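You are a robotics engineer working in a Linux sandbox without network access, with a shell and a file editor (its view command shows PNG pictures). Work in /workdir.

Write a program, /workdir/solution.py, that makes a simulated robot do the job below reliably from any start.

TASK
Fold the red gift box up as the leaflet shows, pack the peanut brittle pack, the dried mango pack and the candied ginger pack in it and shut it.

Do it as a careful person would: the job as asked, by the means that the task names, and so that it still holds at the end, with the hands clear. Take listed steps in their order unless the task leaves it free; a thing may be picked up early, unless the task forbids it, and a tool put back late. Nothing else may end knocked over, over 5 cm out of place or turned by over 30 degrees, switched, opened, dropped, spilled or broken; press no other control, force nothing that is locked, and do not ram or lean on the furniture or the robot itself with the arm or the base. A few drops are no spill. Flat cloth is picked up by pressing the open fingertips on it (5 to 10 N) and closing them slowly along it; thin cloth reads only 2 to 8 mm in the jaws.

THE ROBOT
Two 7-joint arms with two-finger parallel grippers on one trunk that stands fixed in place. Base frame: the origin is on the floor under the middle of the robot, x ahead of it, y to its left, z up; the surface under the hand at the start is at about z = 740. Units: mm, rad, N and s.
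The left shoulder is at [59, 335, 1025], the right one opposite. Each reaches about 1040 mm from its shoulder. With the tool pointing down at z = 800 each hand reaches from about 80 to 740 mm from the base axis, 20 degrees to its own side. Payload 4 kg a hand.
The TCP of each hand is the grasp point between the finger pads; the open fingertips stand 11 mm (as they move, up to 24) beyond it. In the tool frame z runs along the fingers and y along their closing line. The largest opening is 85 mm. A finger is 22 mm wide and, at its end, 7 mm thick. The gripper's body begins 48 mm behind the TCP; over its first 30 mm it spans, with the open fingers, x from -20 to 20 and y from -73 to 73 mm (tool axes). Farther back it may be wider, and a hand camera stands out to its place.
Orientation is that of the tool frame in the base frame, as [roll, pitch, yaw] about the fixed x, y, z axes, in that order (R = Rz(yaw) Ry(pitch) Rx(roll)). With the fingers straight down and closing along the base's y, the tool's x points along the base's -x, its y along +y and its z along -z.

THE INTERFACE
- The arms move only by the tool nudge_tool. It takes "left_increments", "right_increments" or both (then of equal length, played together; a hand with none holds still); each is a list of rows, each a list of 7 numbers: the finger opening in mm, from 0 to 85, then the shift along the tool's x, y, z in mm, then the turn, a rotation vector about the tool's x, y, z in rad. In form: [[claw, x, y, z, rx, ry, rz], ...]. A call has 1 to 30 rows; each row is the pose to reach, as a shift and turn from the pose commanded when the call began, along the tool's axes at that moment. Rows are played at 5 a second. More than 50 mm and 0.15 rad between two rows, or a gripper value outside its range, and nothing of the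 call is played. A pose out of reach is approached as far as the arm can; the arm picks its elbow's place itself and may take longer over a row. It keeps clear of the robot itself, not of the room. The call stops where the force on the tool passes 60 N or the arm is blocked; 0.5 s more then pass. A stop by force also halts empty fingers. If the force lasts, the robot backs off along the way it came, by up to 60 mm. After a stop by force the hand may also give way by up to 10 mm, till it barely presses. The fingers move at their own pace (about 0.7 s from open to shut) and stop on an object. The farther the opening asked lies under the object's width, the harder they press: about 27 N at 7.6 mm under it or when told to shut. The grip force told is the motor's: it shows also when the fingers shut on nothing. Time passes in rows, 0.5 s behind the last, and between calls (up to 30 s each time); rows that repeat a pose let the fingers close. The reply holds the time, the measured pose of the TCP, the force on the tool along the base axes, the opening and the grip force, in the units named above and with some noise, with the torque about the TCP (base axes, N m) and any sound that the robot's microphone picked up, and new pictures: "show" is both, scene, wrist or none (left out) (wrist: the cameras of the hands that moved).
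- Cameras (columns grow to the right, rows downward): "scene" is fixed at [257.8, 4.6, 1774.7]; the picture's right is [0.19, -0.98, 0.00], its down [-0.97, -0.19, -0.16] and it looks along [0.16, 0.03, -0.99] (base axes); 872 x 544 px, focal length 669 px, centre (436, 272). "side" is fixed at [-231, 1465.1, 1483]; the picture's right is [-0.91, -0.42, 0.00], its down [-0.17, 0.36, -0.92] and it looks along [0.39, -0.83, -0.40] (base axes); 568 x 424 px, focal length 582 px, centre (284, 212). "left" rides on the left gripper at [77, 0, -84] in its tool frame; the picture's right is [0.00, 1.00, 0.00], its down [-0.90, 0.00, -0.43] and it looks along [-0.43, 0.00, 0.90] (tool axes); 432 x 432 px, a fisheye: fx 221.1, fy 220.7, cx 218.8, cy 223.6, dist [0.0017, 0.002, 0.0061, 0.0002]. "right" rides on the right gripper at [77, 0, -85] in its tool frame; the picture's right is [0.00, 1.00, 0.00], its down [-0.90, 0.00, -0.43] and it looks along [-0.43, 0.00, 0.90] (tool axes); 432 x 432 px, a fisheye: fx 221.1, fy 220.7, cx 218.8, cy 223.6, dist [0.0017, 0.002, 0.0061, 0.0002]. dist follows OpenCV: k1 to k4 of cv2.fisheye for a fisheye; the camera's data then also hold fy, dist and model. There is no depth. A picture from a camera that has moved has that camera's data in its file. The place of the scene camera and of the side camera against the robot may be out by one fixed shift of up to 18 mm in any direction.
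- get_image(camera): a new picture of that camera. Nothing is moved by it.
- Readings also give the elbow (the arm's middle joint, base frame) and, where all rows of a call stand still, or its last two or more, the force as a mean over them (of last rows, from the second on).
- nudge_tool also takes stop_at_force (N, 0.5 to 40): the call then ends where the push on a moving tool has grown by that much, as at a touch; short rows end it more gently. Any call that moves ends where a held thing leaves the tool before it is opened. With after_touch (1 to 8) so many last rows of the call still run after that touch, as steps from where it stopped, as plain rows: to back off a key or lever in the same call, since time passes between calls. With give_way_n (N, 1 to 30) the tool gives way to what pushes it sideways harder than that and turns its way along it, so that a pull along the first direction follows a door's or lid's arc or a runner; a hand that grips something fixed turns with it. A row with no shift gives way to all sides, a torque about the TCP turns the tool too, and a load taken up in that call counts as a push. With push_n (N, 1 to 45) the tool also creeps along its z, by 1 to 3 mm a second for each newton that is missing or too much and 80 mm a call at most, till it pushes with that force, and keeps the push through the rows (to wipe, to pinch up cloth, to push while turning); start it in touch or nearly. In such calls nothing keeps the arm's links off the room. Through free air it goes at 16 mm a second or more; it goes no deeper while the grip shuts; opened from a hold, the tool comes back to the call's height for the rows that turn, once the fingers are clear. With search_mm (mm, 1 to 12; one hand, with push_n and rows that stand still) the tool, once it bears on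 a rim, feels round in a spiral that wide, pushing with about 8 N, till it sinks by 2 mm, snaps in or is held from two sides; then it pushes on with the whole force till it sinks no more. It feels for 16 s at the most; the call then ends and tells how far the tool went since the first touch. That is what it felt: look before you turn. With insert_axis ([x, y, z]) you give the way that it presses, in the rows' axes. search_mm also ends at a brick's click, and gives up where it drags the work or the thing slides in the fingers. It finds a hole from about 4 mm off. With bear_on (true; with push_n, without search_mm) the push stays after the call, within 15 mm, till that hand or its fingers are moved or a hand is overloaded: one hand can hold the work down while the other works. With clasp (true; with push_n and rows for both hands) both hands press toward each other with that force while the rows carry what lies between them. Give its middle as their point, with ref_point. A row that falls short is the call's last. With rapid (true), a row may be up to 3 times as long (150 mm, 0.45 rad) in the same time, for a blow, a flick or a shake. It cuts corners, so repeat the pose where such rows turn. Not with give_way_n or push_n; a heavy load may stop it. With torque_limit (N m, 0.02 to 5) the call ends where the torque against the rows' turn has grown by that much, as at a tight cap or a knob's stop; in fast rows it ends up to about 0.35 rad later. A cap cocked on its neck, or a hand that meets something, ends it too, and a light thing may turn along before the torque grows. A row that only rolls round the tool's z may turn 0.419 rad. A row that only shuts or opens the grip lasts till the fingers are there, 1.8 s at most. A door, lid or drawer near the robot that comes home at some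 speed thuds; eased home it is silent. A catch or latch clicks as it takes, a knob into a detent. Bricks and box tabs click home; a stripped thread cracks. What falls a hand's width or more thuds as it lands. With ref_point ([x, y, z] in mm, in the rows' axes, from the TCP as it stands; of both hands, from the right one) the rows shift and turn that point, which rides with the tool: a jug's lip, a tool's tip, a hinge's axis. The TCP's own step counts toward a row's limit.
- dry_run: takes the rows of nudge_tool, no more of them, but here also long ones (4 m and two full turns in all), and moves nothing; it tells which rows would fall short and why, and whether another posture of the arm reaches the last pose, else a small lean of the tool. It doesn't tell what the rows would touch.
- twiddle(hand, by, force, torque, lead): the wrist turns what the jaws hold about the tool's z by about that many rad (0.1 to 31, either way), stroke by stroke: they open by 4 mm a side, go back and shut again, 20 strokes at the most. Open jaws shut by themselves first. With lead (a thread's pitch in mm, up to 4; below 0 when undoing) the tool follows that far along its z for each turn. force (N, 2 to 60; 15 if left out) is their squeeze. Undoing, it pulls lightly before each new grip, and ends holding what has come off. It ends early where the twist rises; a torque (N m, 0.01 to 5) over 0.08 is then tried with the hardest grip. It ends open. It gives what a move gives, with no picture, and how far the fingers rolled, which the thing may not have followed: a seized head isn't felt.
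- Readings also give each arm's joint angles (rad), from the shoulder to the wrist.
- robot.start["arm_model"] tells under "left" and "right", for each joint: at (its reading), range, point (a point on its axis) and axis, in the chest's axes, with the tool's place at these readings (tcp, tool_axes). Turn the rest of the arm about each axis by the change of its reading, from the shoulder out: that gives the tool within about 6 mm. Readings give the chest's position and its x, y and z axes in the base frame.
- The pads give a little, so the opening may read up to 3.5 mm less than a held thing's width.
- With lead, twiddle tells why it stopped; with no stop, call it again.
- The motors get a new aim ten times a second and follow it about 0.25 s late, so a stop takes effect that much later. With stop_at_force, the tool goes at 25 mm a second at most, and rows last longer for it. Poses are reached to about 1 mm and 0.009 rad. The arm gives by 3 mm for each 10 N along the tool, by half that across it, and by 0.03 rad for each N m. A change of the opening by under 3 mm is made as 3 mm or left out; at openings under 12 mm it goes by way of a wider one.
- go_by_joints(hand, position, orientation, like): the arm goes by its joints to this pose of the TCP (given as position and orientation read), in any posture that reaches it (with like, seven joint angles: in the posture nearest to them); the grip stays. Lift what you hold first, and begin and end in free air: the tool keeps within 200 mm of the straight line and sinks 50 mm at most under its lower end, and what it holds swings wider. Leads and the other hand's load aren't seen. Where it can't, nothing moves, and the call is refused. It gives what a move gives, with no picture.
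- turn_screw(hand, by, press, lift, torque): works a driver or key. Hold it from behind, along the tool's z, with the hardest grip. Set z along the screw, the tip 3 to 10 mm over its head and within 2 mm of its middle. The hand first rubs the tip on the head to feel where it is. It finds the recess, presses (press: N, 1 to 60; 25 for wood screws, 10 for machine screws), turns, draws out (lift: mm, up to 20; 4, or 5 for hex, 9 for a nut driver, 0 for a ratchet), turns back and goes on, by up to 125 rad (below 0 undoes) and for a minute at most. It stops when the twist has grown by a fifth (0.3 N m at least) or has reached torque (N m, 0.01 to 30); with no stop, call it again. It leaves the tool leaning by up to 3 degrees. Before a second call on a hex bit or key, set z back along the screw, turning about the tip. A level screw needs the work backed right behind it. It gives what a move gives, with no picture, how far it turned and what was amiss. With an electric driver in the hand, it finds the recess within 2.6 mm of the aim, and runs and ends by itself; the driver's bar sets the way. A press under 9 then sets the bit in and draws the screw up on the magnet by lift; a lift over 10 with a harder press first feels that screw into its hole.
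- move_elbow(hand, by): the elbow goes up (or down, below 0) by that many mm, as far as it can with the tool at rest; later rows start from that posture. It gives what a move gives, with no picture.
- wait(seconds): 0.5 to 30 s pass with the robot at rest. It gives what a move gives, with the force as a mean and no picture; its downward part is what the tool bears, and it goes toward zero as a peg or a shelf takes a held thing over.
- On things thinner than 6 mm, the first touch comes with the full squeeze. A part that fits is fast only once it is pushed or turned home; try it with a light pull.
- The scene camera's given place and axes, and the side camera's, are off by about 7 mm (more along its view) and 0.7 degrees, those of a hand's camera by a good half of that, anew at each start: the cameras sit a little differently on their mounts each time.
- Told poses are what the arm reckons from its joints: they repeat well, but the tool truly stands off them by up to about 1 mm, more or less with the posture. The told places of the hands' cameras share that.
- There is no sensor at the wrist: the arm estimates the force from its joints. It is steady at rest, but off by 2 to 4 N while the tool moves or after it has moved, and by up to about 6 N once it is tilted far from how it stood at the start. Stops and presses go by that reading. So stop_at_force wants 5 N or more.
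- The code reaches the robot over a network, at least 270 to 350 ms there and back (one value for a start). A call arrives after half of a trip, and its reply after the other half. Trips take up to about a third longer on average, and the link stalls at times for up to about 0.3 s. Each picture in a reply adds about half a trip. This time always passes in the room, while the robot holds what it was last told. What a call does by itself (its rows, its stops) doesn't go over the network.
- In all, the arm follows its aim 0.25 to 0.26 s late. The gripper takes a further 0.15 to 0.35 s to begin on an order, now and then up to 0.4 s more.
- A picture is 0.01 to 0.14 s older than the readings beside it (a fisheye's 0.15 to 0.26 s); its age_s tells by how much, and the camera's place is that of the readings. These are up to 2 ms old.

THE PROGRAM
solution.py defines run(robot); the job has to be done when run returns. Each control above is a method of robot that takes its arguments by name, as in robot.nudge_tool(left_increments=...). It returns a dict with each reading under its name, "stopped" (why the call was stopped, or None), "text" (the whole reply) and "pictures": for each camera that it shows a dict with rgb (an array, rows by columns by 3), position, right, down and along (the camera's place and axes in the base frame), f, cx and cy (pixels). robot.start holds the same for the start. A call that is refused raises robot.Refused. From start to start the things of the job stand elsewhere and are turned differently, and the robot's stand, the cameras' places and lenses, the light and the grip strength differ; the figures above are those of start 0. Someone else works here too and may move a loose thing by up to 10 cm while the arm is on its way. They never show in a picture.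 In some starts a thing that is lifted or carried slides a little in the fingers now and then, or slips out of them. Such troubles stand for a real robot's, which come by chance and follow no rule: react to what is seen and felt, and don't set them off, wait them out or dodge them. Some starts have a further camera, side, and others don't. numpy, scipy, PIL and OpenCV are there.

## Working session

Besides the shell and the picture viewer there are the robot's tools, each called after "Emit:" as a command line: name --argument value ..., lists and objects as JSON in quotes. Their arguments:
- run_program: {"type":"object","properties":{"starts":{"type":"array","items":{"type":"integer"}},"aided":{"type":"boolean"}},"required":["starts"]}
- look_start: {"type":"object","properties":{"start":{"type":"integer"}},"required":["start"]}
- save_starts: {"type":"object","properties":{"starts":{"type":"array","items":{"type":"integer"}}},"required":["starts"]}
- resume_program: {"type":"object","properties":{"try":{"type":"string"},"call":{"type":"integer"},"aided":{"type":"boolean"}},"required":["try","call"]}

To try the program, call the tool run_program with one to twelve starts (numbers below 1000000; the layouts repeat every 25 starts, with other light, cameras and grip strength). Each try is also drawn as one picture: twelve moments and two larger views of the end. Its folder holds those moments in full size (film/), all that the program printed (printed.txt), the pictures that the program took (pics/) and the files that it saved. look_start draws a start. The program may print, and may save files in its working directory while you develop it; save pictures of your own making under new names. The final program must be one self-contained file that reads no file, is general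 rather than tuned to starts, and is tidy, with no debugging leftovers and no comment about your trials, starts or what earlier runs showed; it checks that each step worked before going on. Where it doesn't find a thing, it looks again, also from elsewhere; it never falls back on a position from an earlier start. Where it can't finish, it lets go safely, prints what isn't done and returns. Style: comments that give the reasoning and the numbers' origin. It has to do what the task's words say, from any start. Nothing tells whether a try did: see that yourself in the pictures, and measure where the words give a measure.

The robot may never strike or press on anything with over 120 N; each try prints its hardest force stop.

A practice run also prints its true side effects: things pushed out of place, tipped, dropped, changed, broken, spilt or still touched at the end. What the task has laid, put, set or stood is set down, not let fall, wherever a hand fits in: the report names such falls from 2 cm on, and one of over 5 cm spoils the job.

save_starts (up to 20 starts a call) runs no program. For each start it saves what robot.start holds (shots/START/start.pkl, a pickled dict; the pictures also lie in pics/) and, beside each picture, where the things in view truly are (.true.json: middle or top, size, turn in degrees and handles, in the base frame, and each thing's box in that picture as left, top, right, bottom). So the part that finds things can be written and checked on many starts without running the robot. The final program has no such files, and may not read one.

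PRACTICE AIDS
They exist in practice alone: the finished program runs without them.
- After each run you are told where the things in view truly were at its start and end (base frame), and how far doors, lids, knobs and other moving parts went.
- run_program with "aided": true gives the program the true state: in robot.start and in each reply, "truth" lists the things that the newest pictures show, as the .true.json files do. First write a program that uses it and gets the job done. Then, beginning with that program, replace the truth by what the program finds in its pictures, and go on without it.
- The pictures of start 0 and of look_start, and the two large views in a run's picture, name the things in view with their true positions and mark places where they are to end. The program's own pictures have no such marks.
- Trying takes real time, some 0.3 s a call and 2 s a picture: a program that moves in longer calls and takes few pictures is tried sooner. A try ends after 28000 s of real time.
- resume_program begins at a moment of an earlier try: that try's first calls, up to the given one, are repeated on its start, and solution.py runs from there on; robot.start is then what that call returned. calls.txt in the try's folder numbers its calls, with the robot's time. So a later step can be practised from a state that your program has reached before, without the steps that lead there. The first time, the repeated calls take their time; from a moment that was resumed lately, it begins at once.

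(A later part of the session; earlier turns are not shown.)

```bash
cd /workdir; cat src/e_arms.py src/f_job.py
```

```text
# ---------------------------------------------------------------------------- moving
# A pose is [x, y, z, heading, lean x, lean y, opening]: the fingers point down with the camera
# toward the heading, then the back of the hand is leant over by the lean.
TIP = 6.5                         # half the thickness of the shut fingers at their ends
STIFFNESS = 1.6                   # N/mm with which the arm holds the fingertips sideways
SHOULDERS = {'left': np.array([59, 335, 1025]), 'right': np.array([59, -335, 1025])}


def attitude(heading, lean):
    c, s = cos(heading), sin(heading)
    return turn([-lean[1], lean[0], 0], 1) @ np.array([[c, s, 0], [s, -c, 0], [0, 0, -1]])


def tip_pose(tip, heading=0, lean=(0, 0), opening=0, aside=0):
    """The pose that has the fingertips' middle, or a point aside of it on the closing line, at tip."""
    beyond = np.interp(opening, [0, 20, 45, 65, 85], [24, 23.5, 21, 17, 11])
    return np.r_[tip - attitude(heading, lean) @ [0, aside, beyond], heading, lean, opening]


def raised(pose, by):
    return pose + [0, 0, by, 0, 0, 0, 0]


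def spare_reach(hand, wrists):
    """How far the wrist's centre is inside the shell, 243 to 730 from the shoulder, that it can reach."""
    distance = np.linalg.norm(wrists - SHOULDERS[hand], axis=-1)
    return np.minimum(distance - 243, 730 - distance)


class Arms:
    """Plays ways of poses on both arms and keeps what the robot last reported."""

    def __init__(self, robot):
        self.robot, self.reply, self.clicks = robot, robot.start, 0
        self.mounts = {hand: np.zeros(6) for hand in HANDS}
        self.aim = {hand: np.zeros(7) for hand in HANDS}
        self.aim = {hand: self.measured(hand) for hand in HANDS}

    def measured(self, hand):
        axes = Rotation.from_euler('xyz', self.reply[hand + '_orientation']).as_matrix()
        back, heading = -axes[:, 2], self.aim[hand][3]
        lean = back[:2] / (np.hypot(*back[:2]) + 1e-9) * np.degrees(np.arccos(min(back[2], 1)))
        camera = turn([-lean[1], lean[0], 0], -1) @ axes[:, 0]
        heading += wrap(np.degrees(np.arctan2(camera[1], camera[0])) - heading)
        return np.r_[self.reply[hand + '_position'], heading, lean, np.clip(self.reply[hand + '_opening'], 0, 85)]

    def force(self, hand):
        return np.array(self.reply[hand + '_contact_force'], float)

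    def view(self, hand):
        return View(self.robot.get_image(camera=hand)['pictures'][hand], self.mounts[hand])

    def wait(self, seconds):
        self.reply = self.robot.wait(seconds=seconds)

    def unwind(self, hand, position):
        """Goes to heading 0 by the joints, elbow up: from there the wrist can roll 140 either way."""
        pose = np.r_[position, 0, 0, 0, self.aim[hand][6]]
        self.reply = self.robot.go_by_joints(
            hand=hand, position=pose[:3].tolist(), like=[0, 0.4, 0, 1.5, 0, 1.3, 0],
            orientation=Rotation.from_matrix(attitude(0, (0, 0))).as_euler('xyz').tolist())
        self.aim[hand] = pose

    def untangle(self, hand, limit):
        """Row by row the elbow wanders off, which shows in joints 3 and 5. If the shoulder or the wrist then
        passes through straight, it flips and a joint runs to its end. Unwinding on the spot cures both."""
        _, shoulder, upper_arm, _, forearm, wrist, _ = self.reply[hand + '_joint angles']
        if max(abs(upper_arm), abs(forearm)) > limit or min(shoulder, wrist) < -0.3:
            with suppress(self.robot.Refused):
                self.unwind(hand, self.aim[hand][:3])
                self.wait(0.5)

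    def raise_elbow(self, hand):
        with suppress(self.robot.Refused):
            self.reply = self.robot.move_elbow(hand=hand, by=200)

    def path(self, hand, way, step):
        """The way cut into rows of at most step mm and 8 degrees."""
        path = [self.aim[hand]]
        for goal in way:
            change = goal - path[-1]
            count = max(np.linalg.norm(change[:3]) / step, (abs(change[3]) + np.hypot(*change[4:6])) / 8, 1)
            path += [np.r_[pose[:6], goal[6]] for pose in np.linspace(path[-1], goal, int(count + 1.999))[1:]]
        return path[1:]

    def rows(self, hand, path):
        aim = self.aim[hand]
        back = attitude(aim[3], aim[4:6]).T
        return [np.r_[pose[6], back @ (pose[:3] - aim[:3]),
                      Rotation.from_matrix(back @ attitude(pose[3], pose[4:6])).as_rotvec()].tolist() for pose in path]

    def go(self, ways, step=45, carrying=False, **options):
        """Moves the hands along their ways together. A stop raises Upset."""
        hitches = 0
        while any(ways.values()):
            paths = {hand: self.path(hand, way, step) for hand, way in ways.items() if way}
            # At 8 degrees a row, 20 rows stay under the half turn that a rotation vector can tell.
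            turning = any(abs(pose[3] - self.aim[hand][3]) > 160 for hand in paths for pose in paths[hand][:30])
            count = min(max(map(len, paths.values())), 20 if turning else 30)
            played = {hand: (path + path[-1:] * count)[:count] for hand, path in paths.items()}
            self.reply = self.robot.nudge_tool(
                **{hand + '_increments': self.rows(hand, path) for hand, path in played.items()}, **options)
            stopped, text = self.reply['stopped'], self.reply['text']
            self.clicks += text.count('click')
            # Card that slides off a pad is reported like a lost load, and a row that falls short ends
            # its call too. In both cases the way goes on from the next row.
            slid = not carrying and re.search(r'row (\d+).*held thing left', stopped or '')
            hitch = slid or re.search(r'out of reach.*?row (\d+)', text)
            count, hitches = (int(hitch.group(1)), hitches + 1) if hitch else (count, hitches)
            ways = {}
            for hand in HANDS:
                path = paths.get(hand, [self.aim[hand]])
                self.aim[hand], ways[hand] = path[:count][-1].copy(), path[count:] or path[-1:] * bool(slid)
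                # A stop makes the measured pose the commanded one, for a hand that stood still too.
                if stopped or hand + ' hand out of reach' in text:
                    self.aim[hand][:6] = self.measured(hand)[:6]
            if stopped and not slid or hitches > 8:
                raise Upset(stopped or 'the way is out of reach')

    def move(self, hand, way, **options):
        self.go({hand: way}, **options)

    def settle(self):
        """In free air a hand must be where it is aimed; if it is not, the aim has been lost track of."""
        for hand in HANDS:
            if np.abs(self.measured(hand) - self.aim[hand])[:6].max() > 2.5:
                self.aim[hand][:6] = self.measured(hand)[:6]

    def lift_off(self, height, hands=HANDS):
        """Takes the load off the hands where they stand, lets go of any card and raises them straight up."""
        ways = {}
        for hand in hands:
            pose = self.measured(hand)
            pinches = pose[6] > self.aim[hand][6] + 1.5
            pose[6] = min(pose[6] + 25, 85) if pinches else self.aim[hand][6]
            rise = max(height - pose[2], 45 * pinches)
            if rise > 0:
                ways[hand] = [pose] * (5 if pinches else 0) + [raised(pose, 6), raised(pose, rise)]
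                if hand == 'left' and pose[5] > 0:    # leant toward the room's wall, it rights itself on the way
                    ways[hand][-1][5] /= 2
        self.go(ways)


# ---------------------------------------------------------------------------- the job
def along(angle):
    return np.array([cos(angle), sin(angle)])


def on_inner_wall(wall, curl, radius, off=0):
    """(y, z) at radius from the inner wall's crease and off its mid-plane, outward.
    wall: the front wall's angle; curl: that of its two top creases together."""
    return ([74.1, SKIN] + 48.1 * along(wall) + 7 * along(wall + curl / 2)
            + radius * along(wall + curl) + off * along(wall + curl - 90))


def on_lid(wall, lid, radius, off=0):
    """(y, z) at radius from the lid's crease and off its mid-plane, outward. wall: the back wall's angle."""
    return [-74.1, SKIN] + (48.1 * along(wall) + radius * along(wall + lid) + off * along(wall + lid - 90)) * [-1, 1]


class Workplace:
    """Knows where the box is, and has the moves that several steps share."""
    # Spots in the box frame that must be free table: on the near side and at both ends a finger
    # slides in under the card's edge, on the far side the knuckles must stay off the leaflet.
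    FREE = np.array([(-162, -25, 0), (-149, -192, 0), (0, 205, 0), (0, 270, 0), (90, 185, 0), (-90, 185, 0), (0, -335, 0),
                     (75, -310, 0), (-75, -310, 0), (190, 25, 0), (174, -192, 0), (172, 85, 0), (172, -85, 0)])
    UNDER = grid(np.arange(-100, 101, 50), np.arange(-290, 171, 46), 0).reshape(-1, 3)
    # The wrists' outermost places in the box frame, of the front hand and of the back hand.
    WRISTS = (np.array([(103, 147, 335), (-103, 147, 335), (35, 438, 260), (50, -34, 300), (-50, -34, 300)]),
              np.array([(-103, -147, 335), (-108, -90, 330), (155, -192, 330), (-155, -192, 330), (0, -335, 330),
                        (0, -150, 520), (0, -460, 290)]))

    def __init__(self, robot):
        self.arms = Arms(robot)
        self.box = self.table = self.board = self.front = self.back = None

    def at(self, tip, heading=0, lean=(0, 0), opening=0, toward=(0, 0), thick=0):
        """A pose from box-frame terms. With toward, it is the pad of the jaw on that side, or the point
        thick behind it, that comes to tip."""
        flat = self.box.axes[:2, :2]
        heading, lean = self.box.pose[2] + self.box.mirror * heading, flat @ lean
        side = np.sign(attitude(heading, lean)[:2, 1] @ flat @ toward)
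        return tip_pose(self.box.to_room(tip), heading, lean, opening, side * (opening / 2 + thick))

    def lag(self, hand):
        """How far the hand is held back from its aim, in the box frame."""
        return (self.arms.measured(hand) - self.arms.aim[hand])[:3] @ self.box.axes

    def survey(self):
        """Finds the blank, the table's free room and the packs, and calibrates the hand cameras on the blank."""
        arms = self.arms
        arms.lift_off(1070)                           # over the leaflet's top
        for hand, y in zip(HANDS, (300, -180)):
            arms.unwind(hand, (440, y, 1060))
        for x, y in ((440, 60), (440, 60), (360, 160), (520, -60)):
            arms.go({hand: [np.array([x, y + dy, 1060, 0, 0, 0, 85.0])] for hand, dy in zip(HANDS, (240, -240))})
            views = [arms.view(hand) for hand in HANDS]
            box = search_box(views, [Box(0, 0, yaw, mirror) for mirror in (1, -1) for yaw in (-60, -20, 20, 60)])
            if box is None or box.cost(views) > 0.45:
                continue
            # Seen from three headings, a camera's own error cannot pass for a shift of the blank.
            middle = box.to_room((0, -60, 0))
            for z, heading in ((930, 90), (860, 0), (900, -90)):
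                arms.go({hand: [np.array([middle[0] - 20, middle[1] + dy, z, heading, 0, 0, 85])]
                         for hand, dy in zip(HANDS, (190, -190))})
                views += [arms.view(hand) for hand in HANDS]
            box = box.fitted(views, mounts=list(arms.mounts.values()))
            if max(box.cost([view]) for view in views) < 0.2:     # else it was moved between the views
                box.pose[2] = wrap(box.pose[2])
                if abs(box.pose[2]) > 90:
                    box = Box(*box.pose[:2], wrap(box.pose[2], 180), -box.mirror)
                self.box, self.table = box, TableMap(views, box)
                self.front, self.back = HANDS[::box.mirror]
                self.board = find_board(views[3], views[1])
                return
            for mount in arms.mounts.values():
                mount[:] = 0
        raise Failed('the flat box was not found')

    def look(self, *outcomes, views=None):
        """Fits the box to new pictures from both hands and returns how far it has moved.
        outcomes: crease angles that the last action may have left, the likeliest first."""
        views = views or [self.arms.view(hand) for hand in HANDS]
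        guesses = [Box(*self.box.pose, self.box.mirror, {**self.box.angles, **outcome}) for outcome in (*outcomes, {})]
        creases = [name for name in CREASES if any(name in outcome for outcome in outcomes)]
        fits = [guess.fitted(views, creases) for guess in guesses]
        if min(fit.cost(views) for fit in fits) > 0.25:
            for guess in guesses:                     # it is not where it was
                turned = [Box(*guess.pose + [0, 0, by], guess.mirror, guess.angles) for by in (0, -30, 30)]
                found = search_box(views, turned)
                fits += [found.fitted(views, creases)] if found else []
        # A fold that is hidden in the outline fits either way; then the likelier outcome stands.
        # Only an ear can bend backward without going through the table.
        costs = [fit.cost(views) + 0.002 * k + 0.1 * any(fit.angles[name] < -20 for name in creases if 'ear' != name[-3:])
                 for k, fit in enumerate(fits)]
        if min(costs) > 0.4:
            raise Upset('the box is not to be made out')
        before, self.box = self.box, fits[np.argmin(costs)]
        return np.abs(self.box.to_room(self.FREE) - before.to_room(self.FREE)).max()

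    def check_unmoved(self):
        """A last look before the hands come down; small shifts are simply followed."""
        if self.look() > 15:
            raise Upset('the box was moved')

    def stand_back(self, height=190, spread=140, lean=0):
        """Both hands go up and to where their cameras see all of the box."""
        self.arms.lift_off(TABLE + height - 40)
        self.arms.go({self.front: [self.at((-60, spread, height), 0, (0, lean))] * 2,
                      self.back: [self.at((-60, -spread - 30, height), 0, (0, -lean))] * 2})
        self.arms.settle()

    def review(self, *outcomes, height=190):
        """Stands back and looks; if the box is not made out, once more from higher up."""
        self.stand_back(height)
        for hand in HANDS:
            self.arms.untangle(hand, 2.2)
        try:
            self.look(*outcomes)
        except Upset:
            self.stand_back(300, 170)
            self.look(*outcomes)

    def slack(self, places, yaw):
        """By how many mm the box, set at each of these places, would have the room that the work needs."""
        axes, middles = Box(0, 0, yaw, self.box.mirror).axes, np.c_[places, [TABLE] * len(places)][:, None]
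        room = [self.table.clearance(middles + np.r_[self.FREE, self.UNDER] @ axes.T),
                spare_reach(self.front, middles + self.WRISTS[0] @ axes.T),
                spare_reach(self.back, middles + self.WRISTS[1] @ axes.T),
                spare_reach('right', middles + [(60, -110, 315)]),          # setting the packs down
                spare_reach('left', middles + axes @ (0, -325, 440)),       # folding the flap again
                # The room's wall begins 10 beyond the table's left end; the wrist is 100 thick, and 16 are to spare.
                self.table.left_end - 56 - (middles + np.concatenate(self.WRISTS) @ axes.T)[..., 1]]
        room += [np.max(self.reach_for_side(sx, middles, axes), axis=0) for sx in ENDS]
        return np.concatenate(room, axis=1).min(1)

    def reach_for_side(self, sx, middles, axes):
        """Either hand can fold a side: the spare reach of the front hand and of the back hand."""
        return [spare_reach(hand, middles + axes @ (sx * 176, y, 330)) for hand, y in ((self.front, 25), (self.back, -25))]

    def make_room(self, tolerance=10):
        """Slides the card to the nearest place where it can be worked on, if it is not in one."""
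        shifts = grid(np.arange(-200, 201, 4), np.arange(-250, 251, 10), 0).reshape(-1, 3)[:, :2]
        for _ in range(3):
            options = []
            for yaw in self.table.yaw + np.arange(-15, 16, 3):
                slack = self.slack(self.box.pose[:2] + shifts, yaw)
                merit = np.minimum(slack, 14) - 0.02 * (np.hypot(*shifts.T) + 4 * abs(yaw - self.box.pose[2]))
                options.append((merit.max(), slack[merit.argmax()], *shifts[merit.argmax()], yaw - self.box.pose[2]))
            _, best, *change = max(options)
            if self.slack(self.box.pose[None, :2], self.box.pose[2])[0] >= min(best, 6) - tolerance:
                return
            self.slide(np.array(change))

    def slide(self, change):
        """Drags the card with two fingers: on the lid, and on the base or, once that may hold packs, on top
        of the front wall. Both have to press alike, about 16 N, or the weaker one slips as the card turns."""
        arms, spots = self.arms, {self.front: (70.6, 51) if self.box.angles['front wall'] > 80 else (20, 3), self.back: (-205, 3)}

        def fingers(*heights):
            return {hand: [self.at((0, y, top + z)) for z in heights] for hand, (y, top) in spots.items()}

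        self.stand_back()
        arms.go(fingers(110, 70))
        self.check_unmoved()
        arms.go(fingers(7, 7))
        free = {hand: arms.force(hand)[2] for hand in HANDS}
        arms.go(fingers(-8, -8))
        depths = {hand: np.clip(8 * 16 / max(arms.force(hand)[2] - free[hand], 1), 6, 16) for hand in HANDS}
        dbg('slide', depths, {hand: arms.force(hand)[2] - free[hand] for hand in HANDS})  # DEV
        # The arms give by some 5 mm, or 3 degrees, before the card follows.
        start, ways = self.box.pose, {hand: [] for hand in HANDS}
        change = change + np.r_[5 * change[:2] / max(np.hypot(*change[:2]), 10), np.clip(change[2] / 2, -3, 3)]
        for part in np.linspace(0, 1, 11):
            self.box.pose = start + change * part
            for hand in HANDS:
                ways[hand] += fingers(-depths[hand])[hand]
        arms.go(ways, step=25)
        self.box.angles.update({'back wall': 0, 'lid': 0})
        self.review()

    def press(self, hand, pose, force, push=(0, 0)):
        """Presses down with about this force. pose(depth) is aimed that far under the surface; with its posture
        the arm is 1 to 4.5 N/mm stiff, so the depth is felt for. From about 30 on, the arm counts as blocked.
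        push: the force that the work will put on the card."""
        arms, depth = self.arms, 8
        arms.move(hand, [pose(-7)])
        free = arms.force(hand)
        for _ in range(3):
            arms.move(hand, [pose(depth)] * 2, step=10)
            felt = arms.force(hand) - free
            if felt[2] > force - 4 or depth >= 28:
                break
            depth = min(depth + (force - felt[2]) / max(felt[2] / max(self.lag(hand)[2], 1), 1.2), 28)
        dbg('press depth %.0f' % depth, felt, self.lag(hand))  # DEV
        # Pressing down bends the arm sideways too. Take that force off and lean against half the push.
        shift = (felt[:2] - self.box.axes[:2, :2] @ push / 2) / STIFFNESS
        try:
            arms.move(hand, [arms.aim[hand] + np.r_[shift, 0, 0, 0, 0, 0]] * 2)
        except Upset:                                 # at full stretch it is blocked sooner
            arms.move(hand, [pose(depth * 0.75)] * 2, step=10)

    def holder(self, hand, spot, z):
        """The pose of a finger that pins spot down. It leans by 28 degrees, out of the other hand's way."""
        return self.at((*spot, z + 3), 0, (0, 28 if hand == self.front else -28))

    def pin(self, hand, spot, height, force, push=(0, 0)):
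        back = np.array([0, 1 if hand == self.front else -1]) / 4       # the leaning arm gives inward as well
        self.press(hand, lambda depth: self.holder(hand, spot + back * max(depth, 0), height - depth), force, push)

    def hold(self, hand, spot, other_way, push):
        """Pins the card down at spot while the other hand goes its way to the work."""
        outside = np.add(spot, (0, 20 if hand == self.front else -20))
        self.arms.go({hand: [self.holder(hand, outside, 120), self.holder(hand, spot, 73)], HANDS[hand == 'left']: other_way})
        self.check_unmoved()
        self.pin(hand, spot, 3, 35, push)
        if spot[1] < PANELS['lid'][1][1]:             # under the finger the lid lies flat
            self.box.angles.update({'back wall': 0, 'lid': 0})
        self.look()

    def step(self, name, act, done, *outcomes, height=190):
        """Acts and looks until done holds, five times at most. Both are told the number of attempts so far."""
        for attempt in range(6):
            try:
                if attempt:
                    self.review(*outcomes, height=height)
                if done(attempt):
                    return
                if attempt < 5:
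                    act(attempt)
            except Upset as upset:
                print(f'{name}: {upset}')
                if 'left forearm leant' in self.arms.reply['text']:
                    self.table.left_end -= 30         # the wall is nearer than was thought
        raise Failed(name)
```

```bash
cd /workdir; cat src/g_fold.py src/h_pack.py
```

```text
class Folding(Workplace):
    """The folds. A crease keeps about 0.6 of the angle that it was bent to beyond 12 degrees, and
    0.66 if it is held there for some seconds, so every fold is bent well past its angle."""

    def lift_edge(self, hand, pad, length, attempt, to=55):
        """Breaks a crease. The card lies too flat to get under, so a pad is pressed against its cut edge
        and takes it up by friction. pad(u, z): the pose that has the pad u out from the crease."""
        arms, out = self.arms, (pad(1, 0) - pad(0, 0))[:3] @ self.box.axes
        arms.move(hand, [pad(length + 8, 6), *[pad(length + 8, -0.5)] * 2, pad(length + 5, -1.5)], step=12)
        free, u = arms.force(hand), length - 10
        for _ in range(3):
            arms.move(hand, [pad(u, -2)] * 2, step=12)
            # The force that is read and the one that the arm's give tells are each some 3 N off.
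            push = ((arms.force(hand) - free) @ self.box.axes + STIFFNESS * self.lag(hand)) @ out / 2
            dbg('lift', hand, 'u %.0f F %.0f lag %.1f' % (length - u, (arms.force(hand) - free) @ self.box.axes @ out, self.lag(hand) @ out))  # DEV
            missing = 13 + 1.5 * attempt - push
            if missing < 1:
                break
            u -= min(missing / STIFFNESS + 0.5, 5)
        radius = length - self.lag(hand) @ out
        crease = u - radius                           # where the crease is by feel
        arms.move(hand, [pad(crease + radius * cos(a), radius * sin(a) - 2) for a in np.linspace(0, to, 12)[1:]])
        lifted = self.lag(hand) @ (out * cos(to) + UP * sin(to)) > 2.5      # the edge still bears on the pad
        arms.move(hand, [pad(crease + (length + 4) * cos(to * 0.7), length * sin(to * 0.75)),
                         pad(crease + length + 8, length * sin(to * 0.5)), pad(crease + length + 8, 4)], step=14)
        if not lifted:
            raise Upset('the edge slid off the pad')

    def pad(self, hinge, out, heading):
        """Poses for lift_edge. The hand leans outward so that its other jaw stays off the card."""
        return lambda u, z: self.at((*(hinge + out * u), z + 1), heading, out * 8, 36, out)

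    def fold_panel(self, name, hand, hinge, heading, spot, length, top, attempt, dwell=5):
        """Bends a flat panel up and over to the angle top while the other hand holds the card at spot."""
        arms, hinge, out = self.arms, np.array(hinge, float), np.array(PANELS[name][2], float)
        pad = self.pad(hinge, out, heading)
        self.hold(HANDS[hand == 'left'], spot, [pad(length + 8, 130), pad(length + 8, 105)], -9 * out)
        arms.move(hand, [pad(length + 8, 15)])
        if self.box.angles[name] < 15:
            self.lift_edge(hand, pad, length, attempt)

        def finger(u, z):                             # the back of the shut fingers, facing the crease
            return self.at((*(hinge + out * u), z), heading, (0, 0), 0, -out, TIP)

        def face(angle):
            return finger(*(along(angle) * (length - 9) + SKIN * along(angle - 90) + [0, SKIN]))

        def edge(angle, down=0):
            return finger(*(along(angle) * length + SKIN * along(angle - 90) + [down / 5 - 5, SKIN - down]))

        if name.endswith('side'):
            # From 127 degrees on, the ears meet the flat walls and have to be bent back: that takes
            # 15 N, for which the fingertips move out to the edge.
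            over = [face(100), face(110), face(120), (face(130) + edge(130)) / 2, edge(138), edge(149)]
            last = [edge(top), edge(top, 8), edge(top, 8)]
        else:
            over = [face(angle) for angle in np.linspace(100, top, 7)]
            last = over[-1:]
        under = [finger(length + 10, 32)] * 4 + [finger(length + 8, 3), finger(length - 2, 3)]
        up = [finger(*(along(a) * (length - 9 + max(3.5 - a / 10, 0)))) for a in (15, 25, 35, 45, 55, 65, 77, 90)]
        arms.move(hand, under + up + over + last, step=14)
        arms.wait(dwell)
        # A crease has a band of friction. If it snaps back it sticks at the band's low end, so it is pushed
        # over a little once more, and let go slowly till it is 12 under where it will rest.
        back = [face(angle) for angle in (90, 104, 118, *np.linspace(108, 0.6 * (top - 12) - 12, 12))]
        arms.move(hand, over[::-1] + back + [back[-1] + np.r_[self.box.axes @ (*out * 5, 45), 0, 0, 0, 0]], step=14)

    def fold_sides(self):
        for sx, end in ENDS.items():
            name = end + ' side'

            def act(attempt):
                self.make_room(4 if sx == 1 else 10)
                front, back = self.reach_for_side(sx, self.box.to_room((0, 0, 0)), self.box.axes)
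                hand, sy = (self.front, 1) if front > back else (self.back, -1)
                self.fold_panel(name, hand, (sx * 91.5, sy * 25), sy * 90, (-sx * 20, -sy * 30), 48.2, 160, attempt)

            # Bending the side so far leaves its ears splayed outward.
            ears = {f'{end} {wall} ear': -40 for wall in ('front', 'back')}
            self.step('folding the ' + name, act, lambda _: self.box.angles[name] > 72,
                      {name: 83, **ears}, {name: 30})

    def fold_ears(self):
        """A finger sweeps each ear round its upright crease, to 150 degrees and slowly back."""
        for sy, wall, hand, holder, spot in ((-1, 'back', self.back, self.front, (20, 30)),
                                             (1, 'front', self.front, self.back, (0, -48))):
            names = {sx: f'{ENDS[sx]} {wall} ear' for sx in (sy, -sy)}

            def finger(sx, angle, z=12):
                # 44 out from the crease, and off the card by what the 22 x 18 fingertips measure that way
                off = SKIN + 9 * abs(cos(angle)) + 11 * abs(sin(angle))
                x, y = [92.5, 70.8] + 44 * along(angle + 90) + off * along(angle)
                return self.at((sx * x, sy * y, z), 90 * sy, (-6 * sx, 12 * sy))

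            def act(_):
                self.make_room()
                todo = [sx for sx in names if self.box.angles[names[sx]] < 50]
                self.hold(holder, spot, [finger(todo[0], -62, 120), finger(todo[0], -62, 90)], (0, -4 * sy))
                for sx in todo:
                    self.arms.move(hand, [finger(sx, -62, 90), finger(sx, -62)])
                    self.arms.move(hand, [finger(sx, a) for a in (*np.linspace(-62, 150, 16), 150)], step=25)
                    self.arms.wait(1)
                    self.arms.move(hand, [finger(sx, a) for a in np.linspace(150, 35, 8)] + [finger(sx, 35, 87)], step=30)

            self.step(f'folding the {wall} ears in', act, lambda _: all(self.box.angles[n] >= 50 for n in names.values()),
                      {**dict.fromkeys(names.values(), 82), 'far side': 88, 'near side': 88},
                      *[{name: 82} for name in names.values()])

    def raise_front_wall(self, attempt):
        """Pushed, the strip would only bend at its weakest crease. So its edge is lifted, pinched and pulled
        up taut, which breaks the front wall's crease and leaves the strip standing at about 40 degrees."""
        arms, hand, pad = self.arms, self.front, self.pad(np.array([0, 125.5]), np.array([0, 1]), 0)
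        self.make_room()
        self.hold(self.back, (0, -48), [pad(58, 120), pad(58, 90)], (0, -8))
        if self.box.angles['wall top'] + self.box.angles['inner wall'] < 13:
            arms.move(hand, [pad(58, 20)])
            self.lift_edge(hand, pad, 50, attempt, to=65)

        def jaws(wall, curl, opening=0, radius=28, back=(0, 0)):
            return self.at((0, *(on_inner_wall(wall, curl, radius) + back)), 0, (0, 90 - wall - curl), opening)

        arms.move(hand, [jaws(0, 40, 36, back=(30, 35))])
        arms.move(hand, [jaws(0, 40, 36, back=(28, 0)), jaws(0, 40, 36), *[jaws(0, 40)] * 5], step=12)
        self.peek('pinched', hand)  # DEV
        if arms.reply[hand + '_opening'] < 1.5:
            raise Upset('the inner wall is not in the fingers')
        arms.move(hand, [jaws(wall, 40 - wall / 4, radius=30) for wall in np.linspace(0, 80, 14)])
        self.peek('pulled', hand)  # DEV
        arms.wait(3)
        arms.move(hand, [jaws(wall, 20) for wall in np.linspace(76, 40, 7)]
                  + [jaws(40, 20, opening) for opening in (10, 10, 30, 30)] + [jaws(40, 20, 30, 75)], step=20)

    def roll_inner_wall(self):
        """Brings the front wall upright and the inner wall down, till both stand between the jaws."""
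        angles = self.box.angles

        def inner_jaw(wall, curl):
            lean, point = np.clip(180 - wall - curl, 0, 55), on_inner_wall(wall, curl, 38, SKIN)
            if wall + curl < 125:                     # still pushing with the jaw's back
                point += 7 * along(-lean)
            return self.at((35, *point), 0, (0, lean), 50 if wall + curl <= 180 else 77 - point[0], (0, -1))

        def outer_jaw(y, z, lean, opening):
            return self.at((35, y, z), 0, (0, lean), opening, (0, 1))

        if angles['wall top'] + angles['inner wall'] < 70:
            # The inner jaw pushes the strip up, then draws the inner wall over and down.
            way = [inner_jaw(40, 22) + np.r_[self.box.axes @ back, 0, 0, 0, 0] for back in ((0, 16, 25), (0, 12, -5))]
            way += [inner_jaw(45 + 10 * k, 25 + 3 * k) for k in range(5)]
            way += [inner_jaw(89, curl) for curl in (44, 52, 60, 70, 80, 90, 100, 110, 120, 120, 128, 128, 136, 136, 144, 144)]
        elif angles['front wall'] < 80:
            # It has been down and has sprung open: the outer jaw pushes the wall up, the inner one swings down.
            way = [outer_jaw(*pose) for pose in ((135, 70, 50, 55), (122, 22, 50, 55), (77, 27, 50, 55), (77, 27, 30, 52),
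                                                 (77, 26, 21, 48), (77, 25, 12, 44), (77, 24, 6, 38), (77, 23, 0, 33))]
        else:
            way = [outer_jaw(80, 80, 0, 40), outer_jaw(80, 23, 0, 40)]
        self.arms.move(self.front, way[:1])
        self.arms.move(self.front, way[1:] + [outer_jaw(76.5, 20, 0, opening) for opening in (27, 22, 17, 13) for _ in range(3)],
                       step=14)

    def click_tabs(self):
        """Pinched shut, the inner wall stands over its slots but too high. The other hand presses on the
        wall top with some 35 N, and as the pinch eases the wall slips down and its two tabs click home."""
        arms = self.arms

        def pinch(*openings, z=20):
            arms.move(self.front, [self.at((35, 70.6, z), opening=opening) for opening in openings for _ in range(4)])

        def presser(y, z):
            return self.at((-62, y, z), -90, (-8, -30))

        pinch(0)
        self.peek('tight %.1f' % arms.reply[self.front + '_opening'], self.front)  # DEV
        arms.lift_off(TABLE + 80, [self.back])
        arms.move(self.back, [presser(-10, 100), presser(71, 80)])
        for attempt in range(3):
            if arms.clicks >= 2:
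                break
            if attempt:                               # the tabs may stand on the base: draw them up, then in
                arms.move(self.back, [presser(71, 64)], step=10)
                pinch(0)
                pinch(0, z=23)
                pinch(0)
            self.press(self.back, lambda depth: presser(71, 57 - depth), 40)
            pinch(0, 0, z=14)                         # going down, the pinch's friction helps instead of holding back
            self.peek('pressed %.1f' % arms.reply[self.front + '_opening'], self.back)  # DEV
            pinch(12, 12, 15, z=14)
            self.peek('eased %.1f' % arms.reply[self.front + '_opening'], self.back)  # DEV
        arms.move(self.back, [presser(71, 64), presser(66, 85), presser(-30, 120)])
        # Wide open, or a wall that is not locked would wedge itself between the jaws and be carried along.
        arms.move(self.front, [self.at((35, y, z), 0, (0, 0), opening, (0, 1)) for y, z, opening in
                               ((80, 20, 24), (84, 20, 40), (90, 22, 65), (100, 24, 85), (104, 50, 85), (108, 90, 85))], step=8)

    def fold_front_wall(self):
        self.arms.raise_elbow('left')                 # leaning the hand will swing it out toward the room's wall
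        self.step('raising the front wall', self.raise_front_wall, lambda _: self.box.angles['front wall'] > 25,
                  {'front wall': 40, 'wall top': 8, 'inner wall': 15}, {'front wall': 1, 'wall top': 5, 'inner wall': 18})
        self.arms.clicks = 0

        def act(_):
            self.make_room()
            self.hold(self.back, (0, -48), [self.at((35, 180, 140), 0, (0, 30), 50)], (0, -8))
            self.roll_inner_wall()
            self.click_tabs()

        def locked(attempts):
            """It stands by itself and has clicked; a wall that stands without a sound is pressed home a second time."""
            angles = self.box.angles
            stands = angles['front wall'] > 80 and angles['wall top'] + angles['inner wall'] > 140
            return stands and (self.arms.clicks >= 2 or attempts >= 2)

        square = {'front wall': 90, 'wall top': 83, 'inner wall': 97,
                  **{f'{end} {part}': 90 for end in ENDS.values() for part in ('side', 'front ear')}}
        self.step('locking the front wall', act, locked, square, {'front wall': 50, 'wall top': 50, 'inner wall': 55})
        self.box.angles.update(square)


class Packing(Folding):
    """Sets the packs side by side into the open box, with the right hand."""
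    CARRY = 61                    # a carried pack's underside: just over the walls, so that it cannot fall far
    ROW = -7                      # the packs' y: 10 from the back ears and 11 from where the flap swings in
    DEPTH = 14                    # how far down a pack's sides the fingertips go
    SQUEEZE = 3                   # so much under its width holds a pack well and does not crush it
    load = None                   # the pack that the right hand has closed on

    def hover(self, hand, spot, side=55):
        """The camera goes over spot and a little aside. That can be close to the shoulder, so the elbow is kept up."""
        self.arms.move(hand, [np.array([spot[0] - 77, spot[1] + side, 930, 0, 0, 0, 60])] * 2)
        self.arms.untangle(hand, 0.7)

    def views_over(self, hand, spot):
        """Two views from 110 mm apart, which tell how high a pack lies."""
        views = []
        for side in (55, -55):
            self.hover(hand, spot, side)
            views.append(self.arms.view(hand))
        return views

    def left_away(self):
        away = np.array([self.box.pose[0] - 20, self.box.pose[1] + 290, 930, 0, 0, 0, 60])
        if np.abs(self.arms.aim['left'] - away).max() > 5:
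            self.arms.move('left', [away])

    def lies_well(self, pack):
        """Whether a pack lies flat and square in the box, clear of where the flap comes down."""
        x, y, z = self.box.from_room(pack.top)
        return z < pack.HEIGHT + 12 and abs(wrap(pack.yaw - self.box.pose[2] - 90, 180)) < 10 and abs(x) < 70 and y < self.ROW + 12

    def in_box(self, points):
        return np.abs(self.box.from_room(points)[..., :2]).max(-1) < 115

    def take_stock(self):
        """Returns the x of the packs that are in place, and the others with the views that show them."""
        arms, middle = self.arms, self.box.to_room((0, 0, 0))
        board = middle + [0, -470, 0] if self.board is None else self.board
        arms.lift_off(TABLE + 105)
        self.hover('right', board)
        views = self.views_over('left', middle)
        self.look(views=views)
        inside = [pack for pack in find_packs(views) if self.in_box(pack.top)]
        inside += find_tumbled(views, self.in_box, inside)[:3 - len(inside)]
        placed = sorted(self.box.from_room(pack.top)[0] for pack in inside if self.lies_well(pack))
        loose, searched = [(pack, views) for pack in inside if not self.lies_well(pack)], []
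        if loose:                                     # it takes up room that another pack would need
            return placed, loose
        # A pack that has slipped lies somewhere between the board and the box.
        for spot in (board, (board + middle) / 2, board + [-60, -110, 0], board + [50, 0, 0]):
            if len(placed + loose) >= 3:
                break
            self.left_away()
            searched.append(self.views_over('right', spot))
            loose += [(pack, searched[-1]) for pack in find_packs(searched[-1])
                      if (np.linalg.norm(pack.top - board) < 200 or self.table.clearance(pack.top) > 0)
                      and all(np.linalg.norm(pack.top - other.top) > 17 for other in inside + [p for p, _ in loose])]
        if not loose:                                 # then the missing one shows no label
            loose = [(pack, views) for views in searched for pack in
                     find_tumbled(views, lambda points: (self.table.clearance(points) > 0) & ~self.in_box(points), [])]
            return placed, sorted(loose, key=lambda found: -found[0].score)[:1]
        return placed, sorted(loose, key=lambda found: -found[0].score)[:3 - len(placed)]

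    def make_place(self, placed, pack):
        """The x for the next pack. The wings come down at 80 to 88 from the middle, so the packs should lie
        within 55 of it. The jaws need 18 beside a pack as they open; so the box is filled from one side,
        and the gap that the jaws have left is closed by a push."""
        if len(placed) == 2 and placed[1] - placed[0] > 106:
            return np.mean(placed)
        side = 1 if sum(placed) >= 0 else -1
        if placed:
            last, wanted = min(side * x for x in placed), (46, 9)[len(placed) - 1]
            if last < wanted - 5:
                def finger(x, z):                     # at the height of a pack's top its back is 14 from its middle
                    return self.at((side * (x - 14), self.ROW, z), 90 * self.box.mirror, (side * 6, 0))

                behind = max(last - Pack.WIDTH / 2 - 6, -60)
                self.arms.move('left', [finger(behind, 110), finger(behind, 34), finger(behind, 34)])
                self.arms.move('left', [finger(behind, 10)], stop_at_force=10)
                end = finger(wanted - Pack.WIDTH / 2, 10)
                self.arms.move('left', [end, end, finger(wanted - 30, 12), finger(wanted - 30, 110)], step=12)
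        # A pack on its edge stays near the others, so that it would still clear the wing if it fell over.
        return side * (46, -14, -30 if isinstance(pack, OnEdge) else -53)[len(placed)]

    def grip_pose(self, top, heading, lean, opening, roll=0):
        """The pose that holds a pack by its long sides. The hand leans along the pack; roll tips the pack
        itself about its length, toward the box frame's x."""
        axes = turn(self.box.axes[:, 0] @ [[0, 1, 0], [-1, 0, 0], [0, 0, 0]], roll)
        return tip_pose(top - axes @ [0, 0, self.DEPTH], heading, along(heading) * lean + self.box.axes[:2, 0] * roll, opening)

    def choose_grip(self, pack, x):
        """Headings at the pack and in the box, and the lean, with which the arm reaches both."""
        def merit(grip):
            start, end, lean = grip
            wrists = [top + 320 * np.r_[along(heading) * sin(lean), cos(lean)] + [0, 0, rise]
                      for top, heading in ((pack.top, start), (self.box.to_room((x, 0, 23)), end)) for rise in (0, 60)]
            return min(spare_reach('right', np.array(wrists)).min(), 35) - abs(lean) / 3 - abs(end - start) / 90

        def headings(yaw):                            # the right wrist rolls from -140 to 210
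            return [h for h in wrap(yaw, 180) + np.array([-180, 0, 180]) if -125 < h < 150]

        return max(((start, end, lean) for start in headings(pack.yaw) for end in headings(self.box.pose[2] + 90)
                    for lean in (0, 12, -12, 22, -22)), key=merit)

    def holds_pack(self):
        return abs(self.arms.reply['right_opening'] - self.load.WIDTH) < self.SQUEEZE - 0.5

    def pick(self, pack, views, heading, lean):
        """Takes a last look from right above, then grips the pack. Returns it as it was seen then."""
        arms, wide = self.arms, pack.WIDTH + 14
        above = self.grip_pose(pack.top + [0, 0, 70], heading, lean, wide)
        arms.move('right', [raised(above, 60), above, above])
        seen = pack.refitted([*views, arms.view('right')])
        if seen.score < 0.6 or np.linalg.norm(seen.top - pack.top) > 14:
            raise Upset('the pack is not where it was seen')
        heading += wrap(seen.yaw - heading, 180)
        arms.move('right', [self.grip_pose(seen.top + [0, 0, 25], heading, lean, wide)] * 2, step=25)
        arms.move('right', [self.grip_pose(seen.top, heading, lean, wide)], stop_at_force=10)
        self.load = seen
        arms.move('right', [self.grip_pose(seen.top, heading, lean, pack.WIDTH - self.SQUEEZE)] * 5)
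        if not self.holds_pack():
            raise Upset('the pack is not in the fingers')
        return seen, heading

    def carry(self, pack, start, x, end, lean):
        """Straight to the box and down into it."""
        arms, height, yaw, grip = self.arms, self.CARRY + pack.HEIGHT, self.box.pose[2], pack.WIDTH - self.SQUEEZE
        # Next to a side the hand leans inward, or its knuckle would meet the wall.
        roll = -np.sign(x) * np.clip(abs(x) - 41, 0, 12)
        first = np.r_[pack.top[:2], max(TABLE + height, pack.top[2] + 25)]
        last = self.box.to_room((x, self.ROW, height + abs(roll) / 3))
        way = [self.grip_pose(first + (last - first) * part, start + (end - start) * part, lean, grip, roll * part ** 2)
               for part in np.linspace(0, 1, 9)]
        arms.move('right', way[:1], step=15, carrying=True)
        arms.move('right', way[1:] + way[-1:], step=40, carrying=True)
        if not self.holds_pack():
            raise Upset('the pack has slipped out')
        # The pack may have slid in the fingers on the way, and the box may have been moved.
        views = [arms.view(hand) for hand in HANDS]
        seen = type(pack)(last, end, [roll * np.sign(self.box.axes[:2, 0] @ along(end - 90)), 0]).fitted(views[1:])
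        slid = np.clip((seen.top - last)[:2] @ along(end), -25, 25) * (seen.score > 0.55)
        dbg('slid %.2f' % seen.score, seen.top - last, seen.tilt)  # DEV
        self.look(views=views)
        end += self.box.pose[2] - yaw

        def over(z):
            return self.grip_pose(self.box.to_room((x, self.ROW, z)) - np.r_[slid * along(end), 0], end, lean, grip, roll)

        arms.move('right', [over(last[2] - TABLE)], carrying=True)
        try:
            arms.move('right', [over(2 * SKIN + pack.HEIGHT + 21 * sin(abs(roll)) + 1)], carrying=True, stop_at_force=8)
        except Upset as upset:                        # it has touched down early, or slipped
            print(f'setting a pack down: {upset}')
        pose = arms.aim['right']
        let_go, self.load = np.r_[pose[:6], pack.WIDTH + 5], None
        out = let_go - np.r_[attitude(pose[3], pose[4:6])[:, 2] * 65, 0, 0, 0, 0]
        arms.move('right', [let_go] * 5 + [out], step=15)

    def pack(self):
        for _ in range(10):
            try:
                self.make_room(25)
                placed, loose = self.take_stock()
                dbg('placed', np.array(placed), [(self.box.from_room(p.top).round(), round(p.score, 2)) for p, _ in loose])  # DEV
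                if len(placed) >= 3:
                    print('placed', np.array(placed))  # DEV
                    return
                if not loose:
                    raise Upset('no pack was found')
                # A pack that lies on top of another goes first. Else they are taken as the task names them:
                # the peanut brittle lies farthest from the ginger, which has the palest wrapper.
                palest = max((pack for pack, _ in loose), key=lambda pack: pack.paleness)
                pack, views = max(loose, key=lambda found: (found[0].top[2] > TABLE + 38,
                                                            np.linalg.norm(found[0].top - palest.top)))
                x = self.make_place(placed, pack)
                self.left_away()
                start, end, lean = self.choose_grip(pack, x)
                pack, start = self.pick(pack, views, start, lean)
                self.carry(pack, start, x, end, lean)
            except Upset as upset:
                print(f'packing: {upset}')
                self.put_down()
        raise Failed('packing')

    def put_down(self):
        """After an upset: whatever the right hand holds is lowered till it touches, and let go."""
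        if self.load:
            arms = self.arms
            pose = np.r_[arms.measured('right')[:6], arms.aim['right'][6]]
            if self.holds_pack():
                with suppress(Upset):                 # the touch ends the move
                    arms.move('right', [raised(pose, TABLE + self.load.HEIGHT + 6 - pose[2])], carrying=True, stop_at_force=8)
            wide, self.load = self.load.WIDTH + 10, None
            arms.move('right', [np.r_[arms.aim['right'][:6], wide]] * 4)
```

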